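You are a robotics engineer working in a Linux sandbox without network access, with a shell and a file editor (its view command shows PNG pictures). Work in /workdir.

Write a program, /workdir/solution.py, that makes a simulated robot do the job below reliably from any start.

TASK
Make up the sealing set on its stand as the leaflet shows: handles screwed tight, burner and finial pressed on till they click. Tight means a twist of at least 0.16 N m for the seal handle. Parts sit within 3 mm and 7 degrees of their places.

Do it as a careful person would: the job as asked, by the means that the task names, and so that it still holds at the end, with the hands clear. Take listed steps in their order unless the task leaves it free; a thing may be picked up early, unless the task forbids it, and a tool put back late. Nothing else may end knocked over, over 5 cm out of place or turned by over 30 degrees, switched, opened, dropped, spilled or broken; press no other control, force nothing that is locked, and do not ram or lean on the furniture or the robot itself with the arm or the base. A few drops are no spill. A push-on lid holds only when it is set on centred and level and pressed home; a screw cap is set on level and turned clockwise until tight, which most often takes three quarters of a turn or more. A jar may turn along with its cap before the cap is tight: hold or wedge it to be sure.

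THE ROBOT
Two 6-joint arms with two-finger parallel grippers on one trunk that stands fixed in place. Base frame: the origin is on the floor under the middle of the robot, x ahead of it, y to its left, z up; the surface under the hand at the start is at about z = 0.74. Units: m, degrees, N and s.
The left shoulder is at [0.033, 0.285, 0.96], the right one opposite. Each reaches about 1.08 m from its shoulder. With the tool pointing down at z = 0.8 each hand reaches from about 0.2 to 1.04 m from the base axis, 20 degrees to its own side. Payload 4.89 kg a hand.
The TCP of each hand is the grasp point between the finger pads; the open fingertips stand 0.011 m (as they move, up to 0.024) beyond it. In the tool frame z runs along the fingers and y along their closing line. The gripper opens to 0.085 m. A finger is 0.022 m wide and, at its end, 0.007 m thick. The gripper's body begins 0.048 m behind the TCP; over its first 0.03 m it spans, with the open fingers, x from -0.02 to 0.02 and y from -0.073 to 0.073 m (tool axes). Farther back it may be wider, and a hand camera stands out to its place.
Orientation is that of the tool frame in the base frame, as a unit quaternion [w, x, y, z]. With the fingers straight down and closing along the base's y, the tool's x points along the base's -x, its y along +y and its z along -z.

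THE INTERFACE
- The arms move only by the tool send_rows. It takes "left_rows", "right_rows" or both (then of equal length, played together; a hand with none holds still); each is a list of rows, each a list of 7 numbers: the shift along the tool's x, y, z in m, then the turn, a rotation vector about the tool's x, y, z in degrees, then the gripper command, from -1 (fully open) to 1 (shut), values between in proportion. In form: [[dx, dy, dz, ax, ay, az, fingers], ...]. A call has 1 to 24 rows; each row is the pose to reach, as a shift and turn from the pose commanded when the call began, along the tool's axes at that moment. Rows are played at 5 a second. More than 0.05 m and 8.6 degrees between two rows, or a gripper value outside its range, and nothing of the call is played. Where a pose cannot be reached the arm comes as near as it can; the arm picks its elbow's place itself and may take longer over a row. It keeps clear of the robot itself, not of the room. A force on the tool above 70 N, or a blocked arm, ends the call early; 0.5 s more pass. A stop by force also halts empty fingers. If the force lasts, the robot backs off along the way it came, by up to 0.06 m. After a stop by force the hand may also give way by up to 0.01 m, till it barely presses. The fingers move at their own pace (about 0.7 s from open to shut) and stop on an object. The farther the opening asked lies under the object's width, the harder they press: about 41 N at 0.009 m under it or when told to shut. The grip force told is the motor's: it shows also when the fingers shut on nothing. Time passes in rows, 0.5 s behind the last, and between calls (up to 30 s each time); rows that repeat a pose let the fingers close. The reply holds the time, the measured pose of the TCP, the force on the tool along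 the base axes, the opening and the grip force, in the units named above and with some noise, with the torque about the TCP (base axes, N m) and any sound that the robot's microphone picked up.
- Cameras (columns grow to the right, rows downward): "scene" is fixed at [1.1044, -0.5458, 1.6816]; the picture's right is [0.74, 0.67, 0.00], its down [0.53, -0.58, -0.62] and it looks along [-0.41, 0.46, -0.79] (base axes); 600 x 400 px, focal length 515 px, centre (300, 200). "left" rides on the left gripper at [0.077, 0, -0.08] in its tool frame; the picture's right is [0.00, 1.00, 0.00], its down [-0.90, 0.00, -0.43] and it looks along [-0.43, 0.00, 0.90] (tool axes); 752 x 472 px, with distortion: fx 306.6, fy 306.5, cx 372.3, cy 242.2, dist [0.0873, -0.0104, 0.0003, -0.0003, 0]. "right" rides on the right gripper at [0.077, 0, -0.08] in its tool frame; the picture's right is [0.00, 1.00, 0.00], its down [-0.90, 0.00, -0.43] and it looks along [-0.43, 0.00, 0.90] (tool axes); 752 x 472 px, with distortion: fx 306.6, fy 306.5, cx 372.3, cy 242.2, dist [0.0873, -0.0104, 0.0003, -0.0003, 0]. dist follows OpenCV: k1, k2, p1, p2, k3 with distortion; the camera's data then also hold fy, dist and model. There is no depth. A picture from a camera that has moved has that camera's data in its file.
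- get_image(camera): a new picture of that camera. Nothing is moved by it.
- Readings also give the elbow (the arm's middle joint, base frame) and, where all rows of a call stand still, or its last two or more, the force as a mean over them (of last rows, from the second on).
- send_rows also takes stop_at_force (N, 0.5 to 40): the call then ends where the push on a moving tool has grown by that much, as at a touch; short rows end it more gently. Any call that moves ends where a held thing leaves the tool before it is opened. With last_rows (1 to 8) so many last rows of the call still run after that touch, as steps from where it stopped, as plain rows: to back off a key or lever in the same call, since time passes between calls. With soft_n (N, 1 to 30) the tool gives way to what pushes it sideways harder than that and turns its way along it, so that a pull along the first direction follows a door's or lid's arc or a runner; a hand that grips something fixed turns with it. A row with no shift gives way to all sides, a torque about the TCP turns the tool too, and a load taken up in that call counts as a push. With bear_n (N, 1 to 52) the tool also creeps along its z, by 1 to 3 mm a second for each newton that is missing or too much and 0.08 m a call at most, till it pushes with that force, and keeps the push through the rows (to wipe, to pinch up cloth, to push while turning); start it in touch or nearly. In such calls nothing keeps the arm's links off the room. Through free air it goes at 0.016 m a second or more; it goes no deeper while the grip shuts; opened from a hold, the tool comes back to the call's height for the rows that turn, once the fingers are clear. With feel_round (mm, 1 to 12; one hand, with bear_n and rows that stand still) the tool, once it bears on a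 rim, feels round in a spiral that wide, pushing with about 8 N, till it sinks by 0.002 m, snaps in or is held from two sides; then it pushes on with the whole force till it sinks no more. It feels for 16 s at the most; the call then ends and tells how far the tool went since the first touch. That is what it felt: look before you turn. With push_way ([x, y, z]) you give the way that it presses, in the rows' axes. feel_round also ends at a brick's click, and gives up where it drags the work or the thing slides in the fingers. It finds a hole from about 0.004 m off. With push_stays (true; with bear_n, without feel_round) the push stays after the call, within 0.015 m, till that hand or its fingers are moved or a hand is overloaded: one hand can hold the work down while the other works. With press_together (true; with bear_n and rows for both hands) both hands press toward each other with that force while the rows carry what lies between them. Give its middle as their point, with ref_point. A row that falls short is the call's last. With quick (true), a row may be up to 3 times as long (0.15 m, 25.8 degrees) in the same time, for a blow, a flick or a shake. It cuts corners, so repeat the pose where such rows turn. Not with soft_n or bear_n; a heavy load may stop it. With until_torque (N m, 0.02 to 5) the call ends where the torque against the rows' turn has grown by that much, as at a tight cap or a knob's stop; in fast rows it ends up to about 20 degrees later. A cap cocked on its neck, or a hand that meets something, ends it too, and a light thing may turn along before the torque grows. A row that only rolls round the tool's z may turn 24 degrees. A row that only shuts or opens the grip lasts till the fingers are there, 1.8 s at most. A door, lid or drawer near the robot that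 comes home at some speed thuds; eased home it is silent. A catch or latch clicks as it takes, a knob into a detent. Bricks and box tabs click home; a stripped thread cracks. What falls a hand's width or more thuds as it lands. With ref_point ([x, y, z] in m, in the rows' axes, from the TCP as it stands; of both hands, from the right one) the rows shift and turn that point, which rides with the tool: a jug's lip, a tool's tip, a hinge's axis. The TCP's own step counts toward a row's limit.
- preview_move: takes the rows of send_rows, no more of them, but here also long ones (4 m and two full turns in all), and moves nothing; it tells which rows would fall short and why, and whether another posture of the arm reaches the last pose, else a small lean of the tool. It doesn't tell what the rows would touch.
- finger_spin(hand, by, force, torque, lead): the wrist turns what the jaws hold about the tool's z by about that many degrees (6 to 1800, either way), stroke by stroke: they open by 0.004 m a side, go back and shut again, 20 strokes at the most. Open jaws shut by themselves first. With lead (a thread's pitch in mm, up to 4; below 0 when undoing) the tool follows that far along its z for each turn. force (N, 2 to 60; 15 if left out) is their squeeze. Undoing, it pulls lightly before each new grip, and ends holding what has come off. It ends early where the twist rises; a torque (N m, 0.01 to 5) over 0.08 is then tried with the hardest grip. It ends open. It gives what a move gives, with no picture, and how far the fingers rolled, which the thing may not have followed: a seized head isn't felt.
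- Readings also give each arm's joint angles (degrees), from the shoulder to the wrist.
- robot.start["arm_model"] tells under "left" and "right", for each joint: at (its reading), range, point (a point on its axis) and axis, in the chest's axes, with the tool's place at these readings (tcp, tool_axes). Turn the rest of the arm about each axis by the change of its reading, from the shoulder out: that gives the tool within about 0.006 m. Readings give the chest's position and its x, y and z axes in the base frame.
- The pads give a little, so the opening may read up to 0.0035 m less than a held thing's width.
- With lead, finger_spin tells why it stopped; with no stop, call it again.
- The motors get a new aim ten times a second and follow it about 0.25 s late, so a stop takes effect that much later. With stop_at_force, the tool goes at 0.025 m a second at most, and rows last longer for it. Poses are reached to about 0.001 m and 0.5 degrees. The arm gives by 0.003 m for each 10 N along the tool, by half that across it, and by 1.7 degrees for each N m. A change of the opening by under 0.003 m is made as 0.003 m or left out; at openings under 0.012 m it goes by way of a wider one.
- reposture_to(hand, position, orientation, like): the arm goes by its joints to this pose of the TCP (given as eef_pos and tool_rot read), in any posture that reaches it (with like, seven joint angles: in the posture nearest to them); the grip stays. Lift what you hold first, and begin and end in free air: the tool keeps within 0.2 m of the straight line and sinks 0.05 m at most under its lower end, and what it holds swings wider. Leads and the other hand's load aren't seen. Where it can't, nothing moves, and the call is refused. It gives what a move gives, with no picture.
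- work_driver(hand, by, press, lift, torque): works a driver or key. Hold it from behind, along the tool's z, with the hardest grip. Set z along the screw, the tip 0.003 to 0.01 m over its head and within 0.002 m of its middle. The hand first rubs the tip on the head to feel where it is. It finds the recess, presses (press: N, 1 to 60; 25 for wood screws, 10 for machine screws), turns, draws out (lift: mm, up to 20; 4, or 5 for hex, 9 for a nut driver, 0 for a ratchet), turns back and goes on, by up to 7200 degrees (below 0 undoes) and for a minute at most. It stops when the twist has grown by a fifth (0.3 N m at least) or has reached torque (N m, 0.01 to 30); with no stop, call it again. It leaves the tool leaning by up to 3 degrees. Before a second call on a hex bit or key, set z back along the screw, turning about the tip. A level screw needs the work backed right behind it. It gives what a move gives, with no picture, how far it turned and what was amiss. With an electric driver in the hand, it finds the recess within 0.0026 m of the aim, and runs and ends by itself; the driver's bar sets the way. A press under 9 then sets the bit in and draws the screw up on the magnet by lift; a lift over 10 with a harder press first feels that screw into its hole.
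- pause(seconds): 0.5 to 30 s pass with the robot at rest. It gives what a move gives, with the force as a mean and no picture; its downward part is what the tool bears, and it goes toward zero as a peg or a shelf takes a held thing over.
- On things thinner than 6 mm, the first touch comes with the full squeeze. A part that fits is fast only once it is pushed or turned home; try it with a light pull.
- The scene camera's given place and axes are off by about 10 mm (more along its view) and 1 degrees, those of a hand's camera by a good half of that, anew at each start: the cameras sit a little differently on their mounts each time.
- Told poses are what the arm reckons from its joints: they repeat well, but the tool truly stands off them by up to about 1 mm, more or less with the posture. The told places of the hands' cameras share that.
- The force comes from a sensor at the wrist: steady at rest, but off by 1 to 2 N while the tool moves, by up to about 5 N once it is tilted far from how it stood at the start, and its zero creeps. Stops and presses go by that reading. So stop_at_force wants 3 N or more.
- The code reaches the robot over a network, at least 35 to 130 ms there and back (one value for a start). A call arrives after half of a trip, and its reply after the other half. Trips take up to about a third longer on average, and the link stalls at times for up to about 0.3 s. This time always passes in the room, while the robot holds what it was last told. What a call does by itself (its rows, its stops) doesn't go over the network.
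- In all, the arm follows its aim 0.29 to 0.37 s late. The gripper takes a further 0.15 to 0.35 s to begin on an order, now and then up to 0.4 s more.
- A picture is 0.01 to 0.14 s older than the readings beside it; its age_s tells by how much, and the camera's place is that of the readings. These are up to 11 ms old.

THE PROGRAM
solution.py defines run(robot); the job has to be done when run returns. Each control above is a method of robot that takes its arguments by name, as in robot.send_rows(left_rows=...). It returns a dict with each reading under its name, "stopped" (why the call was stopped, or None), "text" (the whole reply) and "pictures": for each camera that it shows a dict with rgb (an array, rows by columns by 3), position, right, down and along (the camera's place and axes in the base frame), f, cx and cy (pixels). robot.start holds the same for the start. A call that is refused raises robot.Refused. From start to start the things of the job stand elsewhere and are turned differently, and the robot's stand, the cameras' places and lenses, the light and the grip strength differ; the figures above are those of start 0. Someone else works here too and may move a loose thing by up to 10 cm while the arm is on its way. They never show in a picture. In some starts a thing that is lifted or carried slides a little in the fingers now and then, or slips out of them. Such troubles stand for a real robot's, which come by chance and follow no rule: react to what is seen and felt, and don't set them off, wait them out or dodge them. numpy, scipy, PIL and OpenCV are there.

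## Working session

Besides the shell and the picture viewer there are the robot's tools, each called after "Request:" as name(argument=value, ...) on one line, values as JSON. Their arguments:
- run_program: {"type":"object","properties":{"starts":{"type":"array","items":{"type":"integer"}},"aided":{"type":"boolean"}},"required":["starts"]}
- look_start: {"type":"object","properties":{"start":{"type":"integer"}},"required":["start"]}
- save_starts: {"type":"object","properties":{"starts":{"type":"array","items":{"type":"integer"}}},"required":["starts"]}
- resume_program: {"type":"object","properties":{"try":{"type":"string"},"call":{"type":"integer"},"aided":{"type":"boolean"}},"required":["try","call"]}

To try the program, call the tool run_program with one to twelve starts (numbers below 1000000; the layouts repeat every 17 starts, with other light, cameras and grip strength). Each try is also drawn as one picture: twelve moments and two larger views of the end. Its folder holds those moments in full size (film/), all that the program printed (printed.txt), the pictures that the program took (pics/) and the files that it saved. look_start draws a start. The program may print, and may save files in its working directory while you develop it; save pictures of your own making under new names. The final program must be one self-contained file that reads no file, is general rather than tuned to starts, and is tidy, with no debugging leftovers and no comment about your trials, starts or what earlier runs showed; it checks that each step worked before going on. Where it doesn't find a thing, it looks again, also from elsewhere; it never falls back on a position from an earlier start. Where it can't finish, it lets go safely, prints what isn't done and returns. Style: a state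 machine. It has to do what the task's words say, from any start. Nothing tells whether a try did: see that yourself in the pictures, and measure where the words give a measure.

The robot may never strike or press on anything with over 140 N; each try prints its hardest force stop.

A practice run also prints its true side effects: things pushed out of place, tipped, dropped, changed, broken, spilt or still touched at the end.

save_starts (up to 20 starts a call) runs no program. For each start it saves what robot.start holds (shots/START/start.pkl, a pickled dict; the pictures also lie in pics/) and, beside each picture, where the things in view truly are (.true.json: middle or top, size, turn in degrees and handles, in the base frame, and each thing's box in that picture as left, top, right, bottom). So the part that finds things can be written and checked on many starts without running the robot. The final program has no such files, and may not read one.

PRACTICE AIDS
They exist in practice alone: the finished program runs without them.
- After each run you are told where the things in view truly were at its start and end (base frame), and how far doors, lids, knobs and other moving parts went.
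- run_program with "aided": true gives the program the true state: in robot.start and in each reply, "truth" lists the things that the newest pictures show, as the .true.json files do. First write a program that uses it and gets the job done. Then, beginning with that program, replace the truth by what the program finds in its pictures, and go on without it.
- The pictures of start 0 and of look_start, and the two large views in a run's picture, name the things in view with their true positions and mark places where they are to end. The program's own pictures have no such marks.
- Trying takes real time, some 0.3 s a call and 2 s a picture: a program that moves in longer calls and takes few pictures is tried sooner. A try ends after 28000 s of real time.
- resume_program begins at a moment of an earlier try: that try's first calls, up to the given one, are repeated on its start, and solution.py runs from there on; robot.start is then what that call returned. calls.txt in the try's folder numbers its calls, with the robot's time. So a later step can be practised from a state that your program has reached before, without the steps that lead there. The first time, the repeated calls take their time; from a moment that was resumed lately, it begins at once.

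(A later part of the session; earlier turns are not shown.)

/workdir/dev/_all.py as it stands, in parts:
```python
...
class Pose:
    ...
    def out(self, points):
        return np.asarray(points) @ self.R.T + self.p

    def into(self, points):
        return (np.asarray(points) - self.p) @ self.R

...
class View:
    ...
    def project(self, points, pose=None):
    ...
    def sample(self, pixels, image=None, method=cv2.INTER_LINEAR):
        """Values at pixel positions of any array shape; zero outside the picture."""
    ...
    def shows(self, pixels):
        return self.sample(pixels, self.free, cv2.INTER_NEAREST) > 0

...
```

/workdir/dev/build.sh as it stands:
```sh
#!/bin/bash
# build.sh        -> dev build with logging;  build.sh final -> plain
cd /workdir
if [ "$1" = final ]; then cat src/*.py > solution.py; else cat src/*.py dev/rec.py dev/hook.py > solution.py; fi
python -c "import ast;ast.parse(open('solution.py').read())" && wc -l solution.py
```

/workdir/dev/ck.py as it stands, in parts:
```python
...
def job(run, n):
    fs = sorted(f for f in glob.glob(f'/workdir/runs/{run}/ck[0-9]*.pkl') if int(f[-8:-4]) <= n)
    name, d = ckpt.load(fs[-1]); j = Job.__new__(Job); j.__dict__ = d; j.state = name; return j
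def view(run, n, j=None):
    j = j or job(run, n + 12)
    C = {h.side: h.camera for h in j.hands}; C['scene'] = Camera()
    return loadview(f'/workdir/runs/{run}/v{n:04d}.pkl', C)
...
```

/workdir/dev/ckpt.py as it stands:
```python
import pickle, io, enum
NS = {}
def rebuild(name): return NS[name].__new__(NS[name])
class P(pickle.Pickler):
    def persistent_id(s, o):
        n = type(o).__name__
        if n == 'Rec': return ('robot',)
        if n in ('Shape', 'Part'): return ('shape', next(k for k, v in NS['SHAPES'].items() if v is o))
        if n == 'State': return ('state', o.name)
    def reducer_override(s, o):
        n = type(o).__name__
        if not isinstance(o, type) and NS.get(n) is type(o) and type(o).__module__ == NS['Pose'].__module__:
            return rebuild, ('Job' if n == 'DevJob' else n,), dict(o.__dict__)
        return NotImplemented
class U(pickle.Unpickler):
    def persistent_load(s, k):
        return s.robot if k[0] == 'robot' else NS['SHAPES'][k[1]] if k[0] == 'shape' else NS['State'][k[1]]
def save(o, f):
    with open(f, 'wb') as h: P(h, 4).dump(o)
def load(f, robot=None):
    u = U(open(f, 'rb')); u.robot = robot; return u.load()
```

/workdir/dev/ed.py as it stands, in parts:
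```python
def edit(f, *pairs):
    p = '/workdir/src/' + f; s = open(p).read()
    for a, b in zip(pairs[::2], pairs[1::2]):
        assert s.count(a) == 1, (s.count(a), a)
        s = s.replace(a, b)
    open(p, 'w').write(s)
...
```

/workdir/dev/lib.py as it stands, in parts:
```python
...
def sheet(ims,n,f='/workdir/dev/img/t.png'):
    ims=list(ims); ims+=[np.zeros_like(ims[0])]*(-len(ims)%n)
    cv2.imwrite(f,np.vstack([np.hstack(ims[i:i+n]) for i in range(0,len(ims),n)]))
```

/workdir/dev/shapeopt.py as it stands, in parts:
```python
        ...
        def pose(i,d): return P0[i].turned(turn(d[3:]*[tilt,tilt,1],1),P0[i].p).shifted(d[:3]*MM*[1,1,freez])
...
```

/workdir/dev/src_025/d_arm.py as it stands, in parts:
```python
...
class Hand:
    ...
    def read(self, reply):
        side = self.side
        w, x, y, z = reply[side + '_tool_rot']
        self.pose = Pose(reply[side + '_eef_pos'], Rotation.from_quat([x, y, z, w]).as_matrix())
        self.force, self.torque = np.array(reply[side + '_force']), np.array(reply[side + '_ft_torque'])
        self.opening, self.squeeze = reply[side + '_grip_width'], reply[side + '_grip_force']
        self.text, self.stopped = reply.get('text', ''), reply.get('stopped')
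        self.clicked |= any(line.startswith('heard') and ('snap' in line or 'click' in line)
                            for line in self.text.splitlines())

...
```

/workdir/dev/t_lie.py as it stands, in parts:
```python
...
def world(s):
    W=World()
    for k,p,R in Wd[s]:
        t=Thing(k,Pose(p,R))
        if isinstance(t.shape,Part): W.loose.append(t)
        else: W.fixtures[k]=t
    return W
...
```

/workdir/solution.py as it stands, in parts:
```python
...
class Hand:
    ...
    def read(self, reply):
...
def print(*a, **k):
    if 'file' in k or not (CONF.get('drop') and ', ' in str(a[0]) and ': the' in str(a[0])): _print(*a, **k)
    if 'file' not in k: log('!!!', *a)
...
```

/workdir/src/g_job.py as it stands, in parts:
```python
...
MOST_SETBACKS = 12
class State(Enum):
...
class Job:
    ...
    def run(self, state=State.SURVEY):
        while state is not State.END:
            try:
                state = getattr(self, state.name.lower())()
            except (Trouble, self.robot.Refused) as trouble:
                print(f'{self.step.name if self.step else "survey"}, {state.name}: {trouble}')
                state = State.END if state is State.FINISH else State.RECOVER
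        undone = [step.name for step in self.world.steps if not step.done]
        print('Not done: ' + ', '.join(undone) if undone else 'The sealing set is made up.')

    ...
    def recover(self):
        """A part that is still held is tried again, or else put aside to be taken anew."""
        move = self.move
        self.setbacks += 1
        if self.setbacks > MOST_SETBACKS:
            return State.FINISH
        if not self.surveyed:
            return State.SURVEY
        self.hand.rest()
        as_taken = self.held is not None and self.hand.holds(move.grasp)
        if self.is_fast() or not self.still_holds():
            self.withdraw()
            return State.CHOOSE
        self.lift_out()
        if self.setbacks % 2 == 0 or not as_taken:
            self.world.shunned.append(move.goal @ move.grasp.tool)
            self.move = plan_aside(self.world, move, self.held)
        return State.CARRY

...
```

View /workdir/dev/img/t.png

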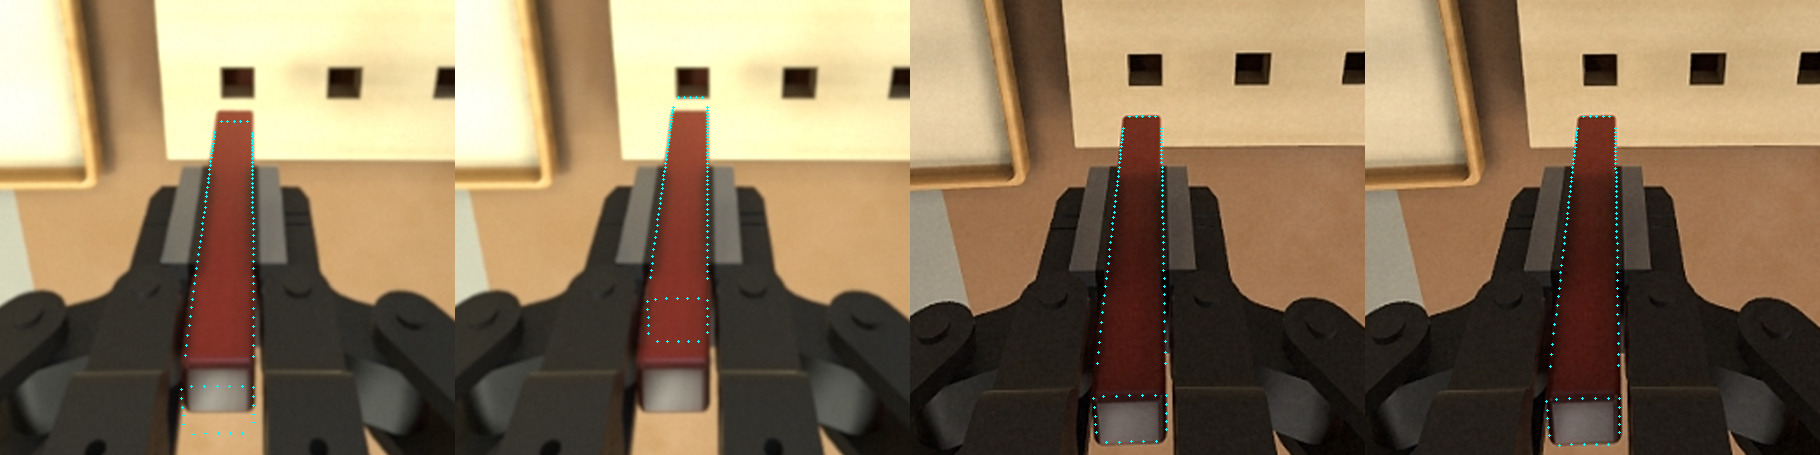

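```bash
cd /workdir && dev/build.sh final && awk 'length>120{print FILENAME": "FNR": "length}' solution.py; grep -n '#' solution.py | grep -v '^\S*\s*# ---' | head -30; grep -nE 'print|open\(|pickle|import ' solution.py; grep -niE 'trial|debug|earlier run|start [0-9]|truth|todo' solution.py; cat > dev/unused.py <<'EOF'
import ast,re,collections
s=open('/workdir/solution.py').read(); t=ast.parse(s)
loads=collections.Counter(n.id for n in ast.walk(t) if isinstance(n,ast.Name) and isinstance(n.ctx,ast.Load))
attrs=collections.Counter(n.attr for n in ast.walk(t) if isinstance(n,ast.Attribute) and isinstance(n.ctx,ast.Load))
for n in ast.walk(t):
    if isinstance(n,(ast.FunctionDef,ast.ClassDef)) and not loads[n.name] and not attrs[n.name] and not n.name.startswith('__'): print('def',n.name)
    if isinstance(n,ast.alias) and not loads[n.asname or n.name]: print('import',n.name)
    if isinstance(n,ast.Attribute) and isinstance(n.ctx,ast.Store) and not attrs[n.attr]: print('attr',n.attr)
    if isinstance(n,ast.FunctionDef):
        l={m.id for m in ast.walk(n) if isinstance(m,ast.Name) and isinstance(m.ctx,ast.Load)}
        st={m.id for m in ast.walk(n) if isinstance(m,ast.Name) and isinstance(m.ctx,ast.Store)}|{a.arg for a in n.args.args}
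        for x in st-l-{'_','self'}: print('local',n.name,x)
for n in t.body:
    if isinstance(n,ast.Assign):
        for m in ast.walk(n.targets[0]):
            if isinstance(m,ast.Name) and not loads[m.id]: print('global',m.id)
import builtins
defined={m.id for m in ast.walk(t) if isinstance(m,ast.Name) and isinstance(m.ctx,ast.Store)}|{m.arg for m in ast.walk(t) if isinstance(m,ast.arg)}|{m.name for m in ast.walk(t) if isinstance(m,(ast.FunctionDef,ast.ClassDef,ast.ExceptHandler))}|{m.asname or m.name for m in ast.walk(t) if isinstance(m,ast.alias)}
print('undefined',set(loads)-defined-set(dir(builtins)))
EOF
python dev/unused.py; sed -n '1,150p' src/c_view.py
```

```text
2221 solution.py
1669:    SURVEY = auto()     # find the stand, trays, leaflet and parts, and calibrate the cameras
1670:    CHOOSE = auto()     # take the next step of the leaflet
1671:    FIND = auto()       # look again for parts that aren't where they were
1672:    PLAN = auto()       # choose the part, the hand and the grasp
1673:    APPROACH = auto()   # go over the part and look at it
1675:    CARRY = auto()      # go over the goal and look at it and at the part in the fingers
1677:    SET_DOWN = auto()   # put the part in a free place, to take it anew
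1680:    CHECK = auto()      # see that the part is home
1681:    INSPECT = auto()    # see that all parts on the stand are still in place
6:import itertools
7:from collections import Counter
8:from dataclasses import dataclass
9:from enum import Enum, auto
10:from functools import cache, cached_property
12:import cv2
13:import numpy as np
14:from scipy.optimize import least_squares
15:from scipy.spatial import cKDTree
16:from scipy.spatial.transform import Rotation
1700:                print(f'{self.step.name if self.step else "survey"}, {state.name}: {trouble}')
1703:        print('Not done: ' + ', '.join(undone) if undone else 'The sealing set is made up.')
def survey
def choose
def find
def plan
def approach
def insert
def screw
def press
def check
def inspect
def recover
def finish
attr squeeze
undefined set()


# ---------------------------------------------------------------- the gripper

OPEN = 0.085
CAMERA_PLACE = np.array([0.077, 0, -0.08])


def fingertip(opening):
    """How far the fingertips stand beyond the TCP at this opening."""
    return np.sqrt(0.0575 ** 2 - (opening / 2 - 0.0057) ** 2) - 0.033


class Gripper:
    """The hand at one opening, as convex prisms: a span along x and an outline in (y, distance behind the TCP)."""

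    def __init__(self, opening):
        pad, tip = opening / 2 / MM, -fingertip(opening) / MM
        elbow, top = max(pad + 34, 68), 72 + opening / MM / 4
        fingers = [(11, [(pad, tip), (pad + 7.3, tip), (pad + 7.3, tip + 38), (pad, tip + 38)]),
                   (11.5, [(pad + 7, tip + 6), (pad + 13.5, tip + 6), (pad + 34, tip + 45), (pad + 7, tip + 45)]),
                   (14, [(pad + 1, tip + 38), (pad + 31, tip + 38), (pad + 35, tip + 47), (elbow, top),
                         (pad + 1, top)]),
                   (20, [(pad + 1, tip + 60), (pad + 22, tip + 60), (45, 90), (10, 90)])]
        prisms = [((-x, x), np.multiply(outline, (side, 1))[::side]) for x, outline in fingers for side in (-1, 1)]
        self.finger_count = len(prisms)
        blocks = [((-21, 21), 30, 47, 80), ((-41, 41), 45, 94, 130), ((-58, -20), 18, 80, 127),
                  ((-30, 30), elbow + 4, top - 4, 100), ((30, 103), 21, 80, 130)]
        prisms += [(x, np.array([(-y, near), (y, near), (y, far), (-y, far)])) for x, y, near, far in blocks]
        planes, self.hulls = [], []
        for (left, right), outline in prisms:
            normals = unit(np.roll(outline, -1, 0) - outline)[:, ::-1] * [1, -1]
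            planes.append([(-1, 0, 0, left), (1, 0, 0, -right),
                           *((0, n[0], -n[1], -n @ corner) for n, corner in zip(normals, outline))])
            self.hulls.append(np.array([(x, y, -behind) for x in (left, right) for y, behind in outline]) * MM)
        self.planes = (np.vstack(planes) * [1, 1, 1, MM]).astype(np.float32)
        self.firsts = np.cumsum([0] + [len(each) for each in planes[:-1]])
        self.corners = np.vstack(self.hulls)

    def distance(self, points):
        """The least distance of any of the points (tool frame) from the hand."""
        if not len(points):
            return np.inf
        beyond = self.planes[:, :3] @ points.T.astype(np.float32) + self.planes[:, 3:]
        return float(min(part.max(axis=0).min() for part in np.split(beyond, self.firsts[1:])))


@cache
def gripper_at(half_millimetres):
    return Gripper(half_millimetres * MM / 2)


def gripper(opening):
    return gripper_at(round(2 * opening / MM))


# ---------------------------------------------------------------- pictures

USUAL_WOOD = np.array([220.0, 188, 138])


class Camera:
    """What a camera's pictures share: its error of place (mm) and turn (degrees), and the stand's colour in them."""

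    def __init__(self):
        self.mount, self.wood, self.tools = np.zeros(6), USUAL_WOOD, []

    def steadied(self, tool, told):
        """The pose of the tool that carries the camera, by the mean of how the two stood in all pictures so far."""
        self.tools.append(told.inverse() @ tool)
        return told @ Pose(np.mean([each.p for each in self.tools], axis=0),
                           Rotation.from_matrix([each.R for each in self.tools]).mean().as_matrix())


class View:
    def __init__(self, picture, camera, tool=None, opening=OPEN):
        self.image, self.camera, self.opening = picture['rgb'], camera, opening
        axes = np.c_[picture['right'], picture['down'], picture['along']]
        self.told = Pose(picture['position'], Rotation.from_matrix(axes).as_matrix())
        self.focal = np.array([picture['f'], picture.get('fy', picture['f'])])
        self.centre = np.array([picture['cx'], picture['cy']]) - 0.5
        self.distortion = picture.get('dist', np.zeros(5))
        self.tool = None if tool is None else camera.steadied(tool, self.told)
        self.carried = []
        self.update()

    def mounted(self, mount):
        return self.told @ Pose(mount[:3] * MM, turn(mount[3:], 1))

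    def update(self):
        """Takes over the camera's present mount error, and masks the hand."""
        self.pose = self.mounted(self.camera.mount)
        self.free = np.ones(self.image.shape[:2], np.uint8)
        if self.tool is not None:
            hand = gripper(self.opening)
            for hull in hand.hulls[:hand.finger_count + 1]:
                self.fill(self.free, self.tool.out(hull), 0)
        self.free = cv2.erode(self.free, np.ones((9, 9), np.uint8), borderValue=0)

    @cached_property
    def rgb(self):
        return self.image.astype(np.float32)

    @cached_property
    def level(self):
        """The brightness halfway between the two sides of an edge."""
        light, near = self.rgb.mean(axis=2), np.ones((5, 5), np.uint8)
        return (cv2.dilate(light, near) + cv2.erode(light, near)) / 2

    @cached_property
    def materials(self):
        """For each material, where the picture has its colour. Colours are taken relative to the stand's wood."""
        smooth = cv2.GaussianBlur(self.rgb, (0, 0), 0.8) + 10
        red, green, blue = np.log(smooth / (self.camera.wood + 10)).transpose(2, 0, 1).astype(np.float32)
        warm, cool = red - green, blue - green
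        contrast = cv2.morphologyEx(green, cv2.MORPH_GRADIENT, np.ones((11, 11), np.uint8))
        masks = {'red': (warm > 0.35) & (cool > -0.3 * warm),
                 'copper': (warm > 0.27) & (cool < -0.25 * warm) & (cool > -1.5 * warm),
                 'brass': (cool < -0.36) & (warm < 0.28) & (warm > -0.15),
                 'green': (warm < -0.13) & (cool < 0.05),
                 'blue': (cool > 0.27) & (red < -0.4),
                 'dark wood': (red < -0.7) & (np.abs(warm) < 0.2) & (np.abs(cool - 0.07) < 0.2),
                 'steel': (warm < 0.04) & (np.abs(cool - 0.21) < 0.15) & (contrast > 0.22)}
        return {name: mask.astype(np.uint8) * 255 for name, mask in masks.items()}

    @cached_property
    def grain(self):
        """The direction of the edge at each pixel as a doubled angle, of length 1 where the edge is clear."""
        light = np.log(cv2.GaussianBlur(self.rgb, (0, 0), 1.0) + 40)
        gx, gy = (cv2.Sobel(light, cv2.CV_32F, *way, scale=1 / 8) for way in ((1, 0), (0, 1)))
        doubled = np.dstack([(gx * gx - gy * gy).mean(axis=2), (2 * gx * gy).mean(axis=2)])
        return doubled / ((gx * gx + gy * gy).mean(axis=2, keepdims=True) + 0.015 ** 2) * self.free[..., None]

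    def project(self, points, pose=None):
        local = (pose or self.pose).into(points)
        depth = np.maximum(local[..., 2], 1e-4)
        x, y = np.clip(local[..., 0] / depth, -2, 2), np.clip(local[..., 1] / depth, -1.4, 1.4)
        k1, k2, p1, p2, k3 = self.distortion
        r2 = x * x + y * y
        gain = 1 + r2 * (k1 + r2 * (k2 + r2 * k3))
        bent = [x * gain + 2 * p1 * x * y + p2 * (r2 + 2 * x * x), y * gain + p1 * (r2 + 2 * y * y) + 2 * p2 * x * y]
        return np.stack(bent, axis=-1) * self.focal + self.centre

    def fill(self, image, points, value):
        corners = np.round(self.project(points) * 16).astype(np.int32)
        cv2.fillConvexPoly(image, cv2.convexHull(corners), value, shift=4)

    def sample(self, pixels, image=None, method=cv2.INTER_LINEAR):
        """Values at pixel positions of any array shape; zero outside the picture."""
        image = self.rgb if image is None else image
```

```bash
cd /workdir/dev && cat > e_tmp.py <<'EOF'
from ed import *
edit('d_arm.py',
'''        self.opening, self.squeeze = reply[side + '_grip_width'], reply[side + '_grip_force']
''', '''        self.opening = reply[side + '_grip_width']
''')
edit('g_job.py',
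'''                state = State.END if state is State.FINISH else State.RECOVER
''', '''                state = State.RECOVER
''',
'''        if self.setbacks > MOST_SETBACKS:
            return State.FINISH
''', '''        if self.setbacks > MOST_SETBACKS:
            return State.FINISH if self.setbacks < MOST_SETBACKS + 4 else State.END
''')
EOF
python e_tmp.py; cat > t_tmp2.py <<'EOF'
from ck import *
ims=[]
for run in ('026_start1608','026_start1615'):
    j=job(run,60); lf=j.world.fixtures['leaflet']; best=None
    g=np.stack(np.meshgrid(np.linspace(-.213,.213,900),np.linspace(.3,0,634),[0]),-1)[:,:,0]; P=lf.pose.out(g)
    acc=np.zeros((634,900,3)); res=np.zeros((634,900))
    for f in sorted(glob.glob(f'/workdir/runs/{run}/v*.pkl'))[:12]:
        v=view(run,int(f[-8:-4]),j)
        if v.tool is None: continue
        u=v.project(P); a=np.abs(np.gradient(u[...,0],axis=1)*np.gradient(u[...,1],axis=0)-np.gradient(u[...,0],axis=0)*np.gradient(u[...,1],axis=1))*v.shows(u)*(v.pose.into(P)[...,2]>0)
        m=a>res; acc[m]=v.sample(u,method=cv2.INTER_CUBIC)[m]; res=np.maximum(a,res)
    ims.append(np.clip(acc,0,255).astype(np.uint8)[:,:,::-1])
sheet(ims,2)
EOF
python t_tmp2.py
```

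```text
(no output)
```

View /workdir/dev/img/t.png

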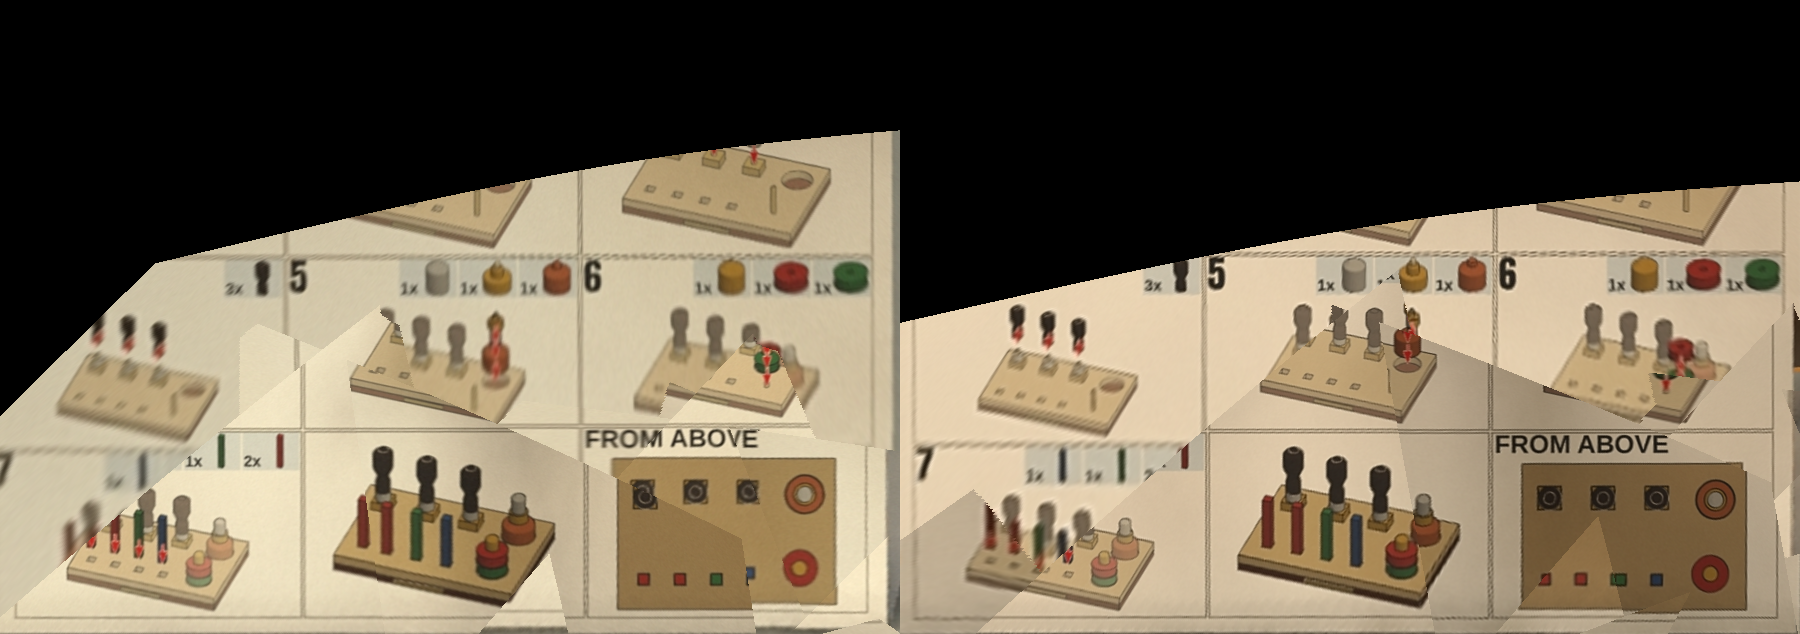

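```bash
cd /workdir && dev/build.sh final && python dev/unused.py | grep -v '^def' ; awk 'length>120' solution.py | wc -l; python -c "
import solution; print(solution.run)
import numpy as np; r=np.random.default_rng(5); print([int(17*r.integers(200,50000)+l) for l in (1,2,3,4,5,6,7,8,9,12,15,16)])"; rm -rf __pycache__; cp -r src dev/src_027
```

```text
2221 solution.py
undefined set()
0
<function run at 0x7ff1c1090360>
[571286, 684915, 22579, 687399, 400321, 439677, 536952, 245352, 832669, 49057, 238695, 327963]
```

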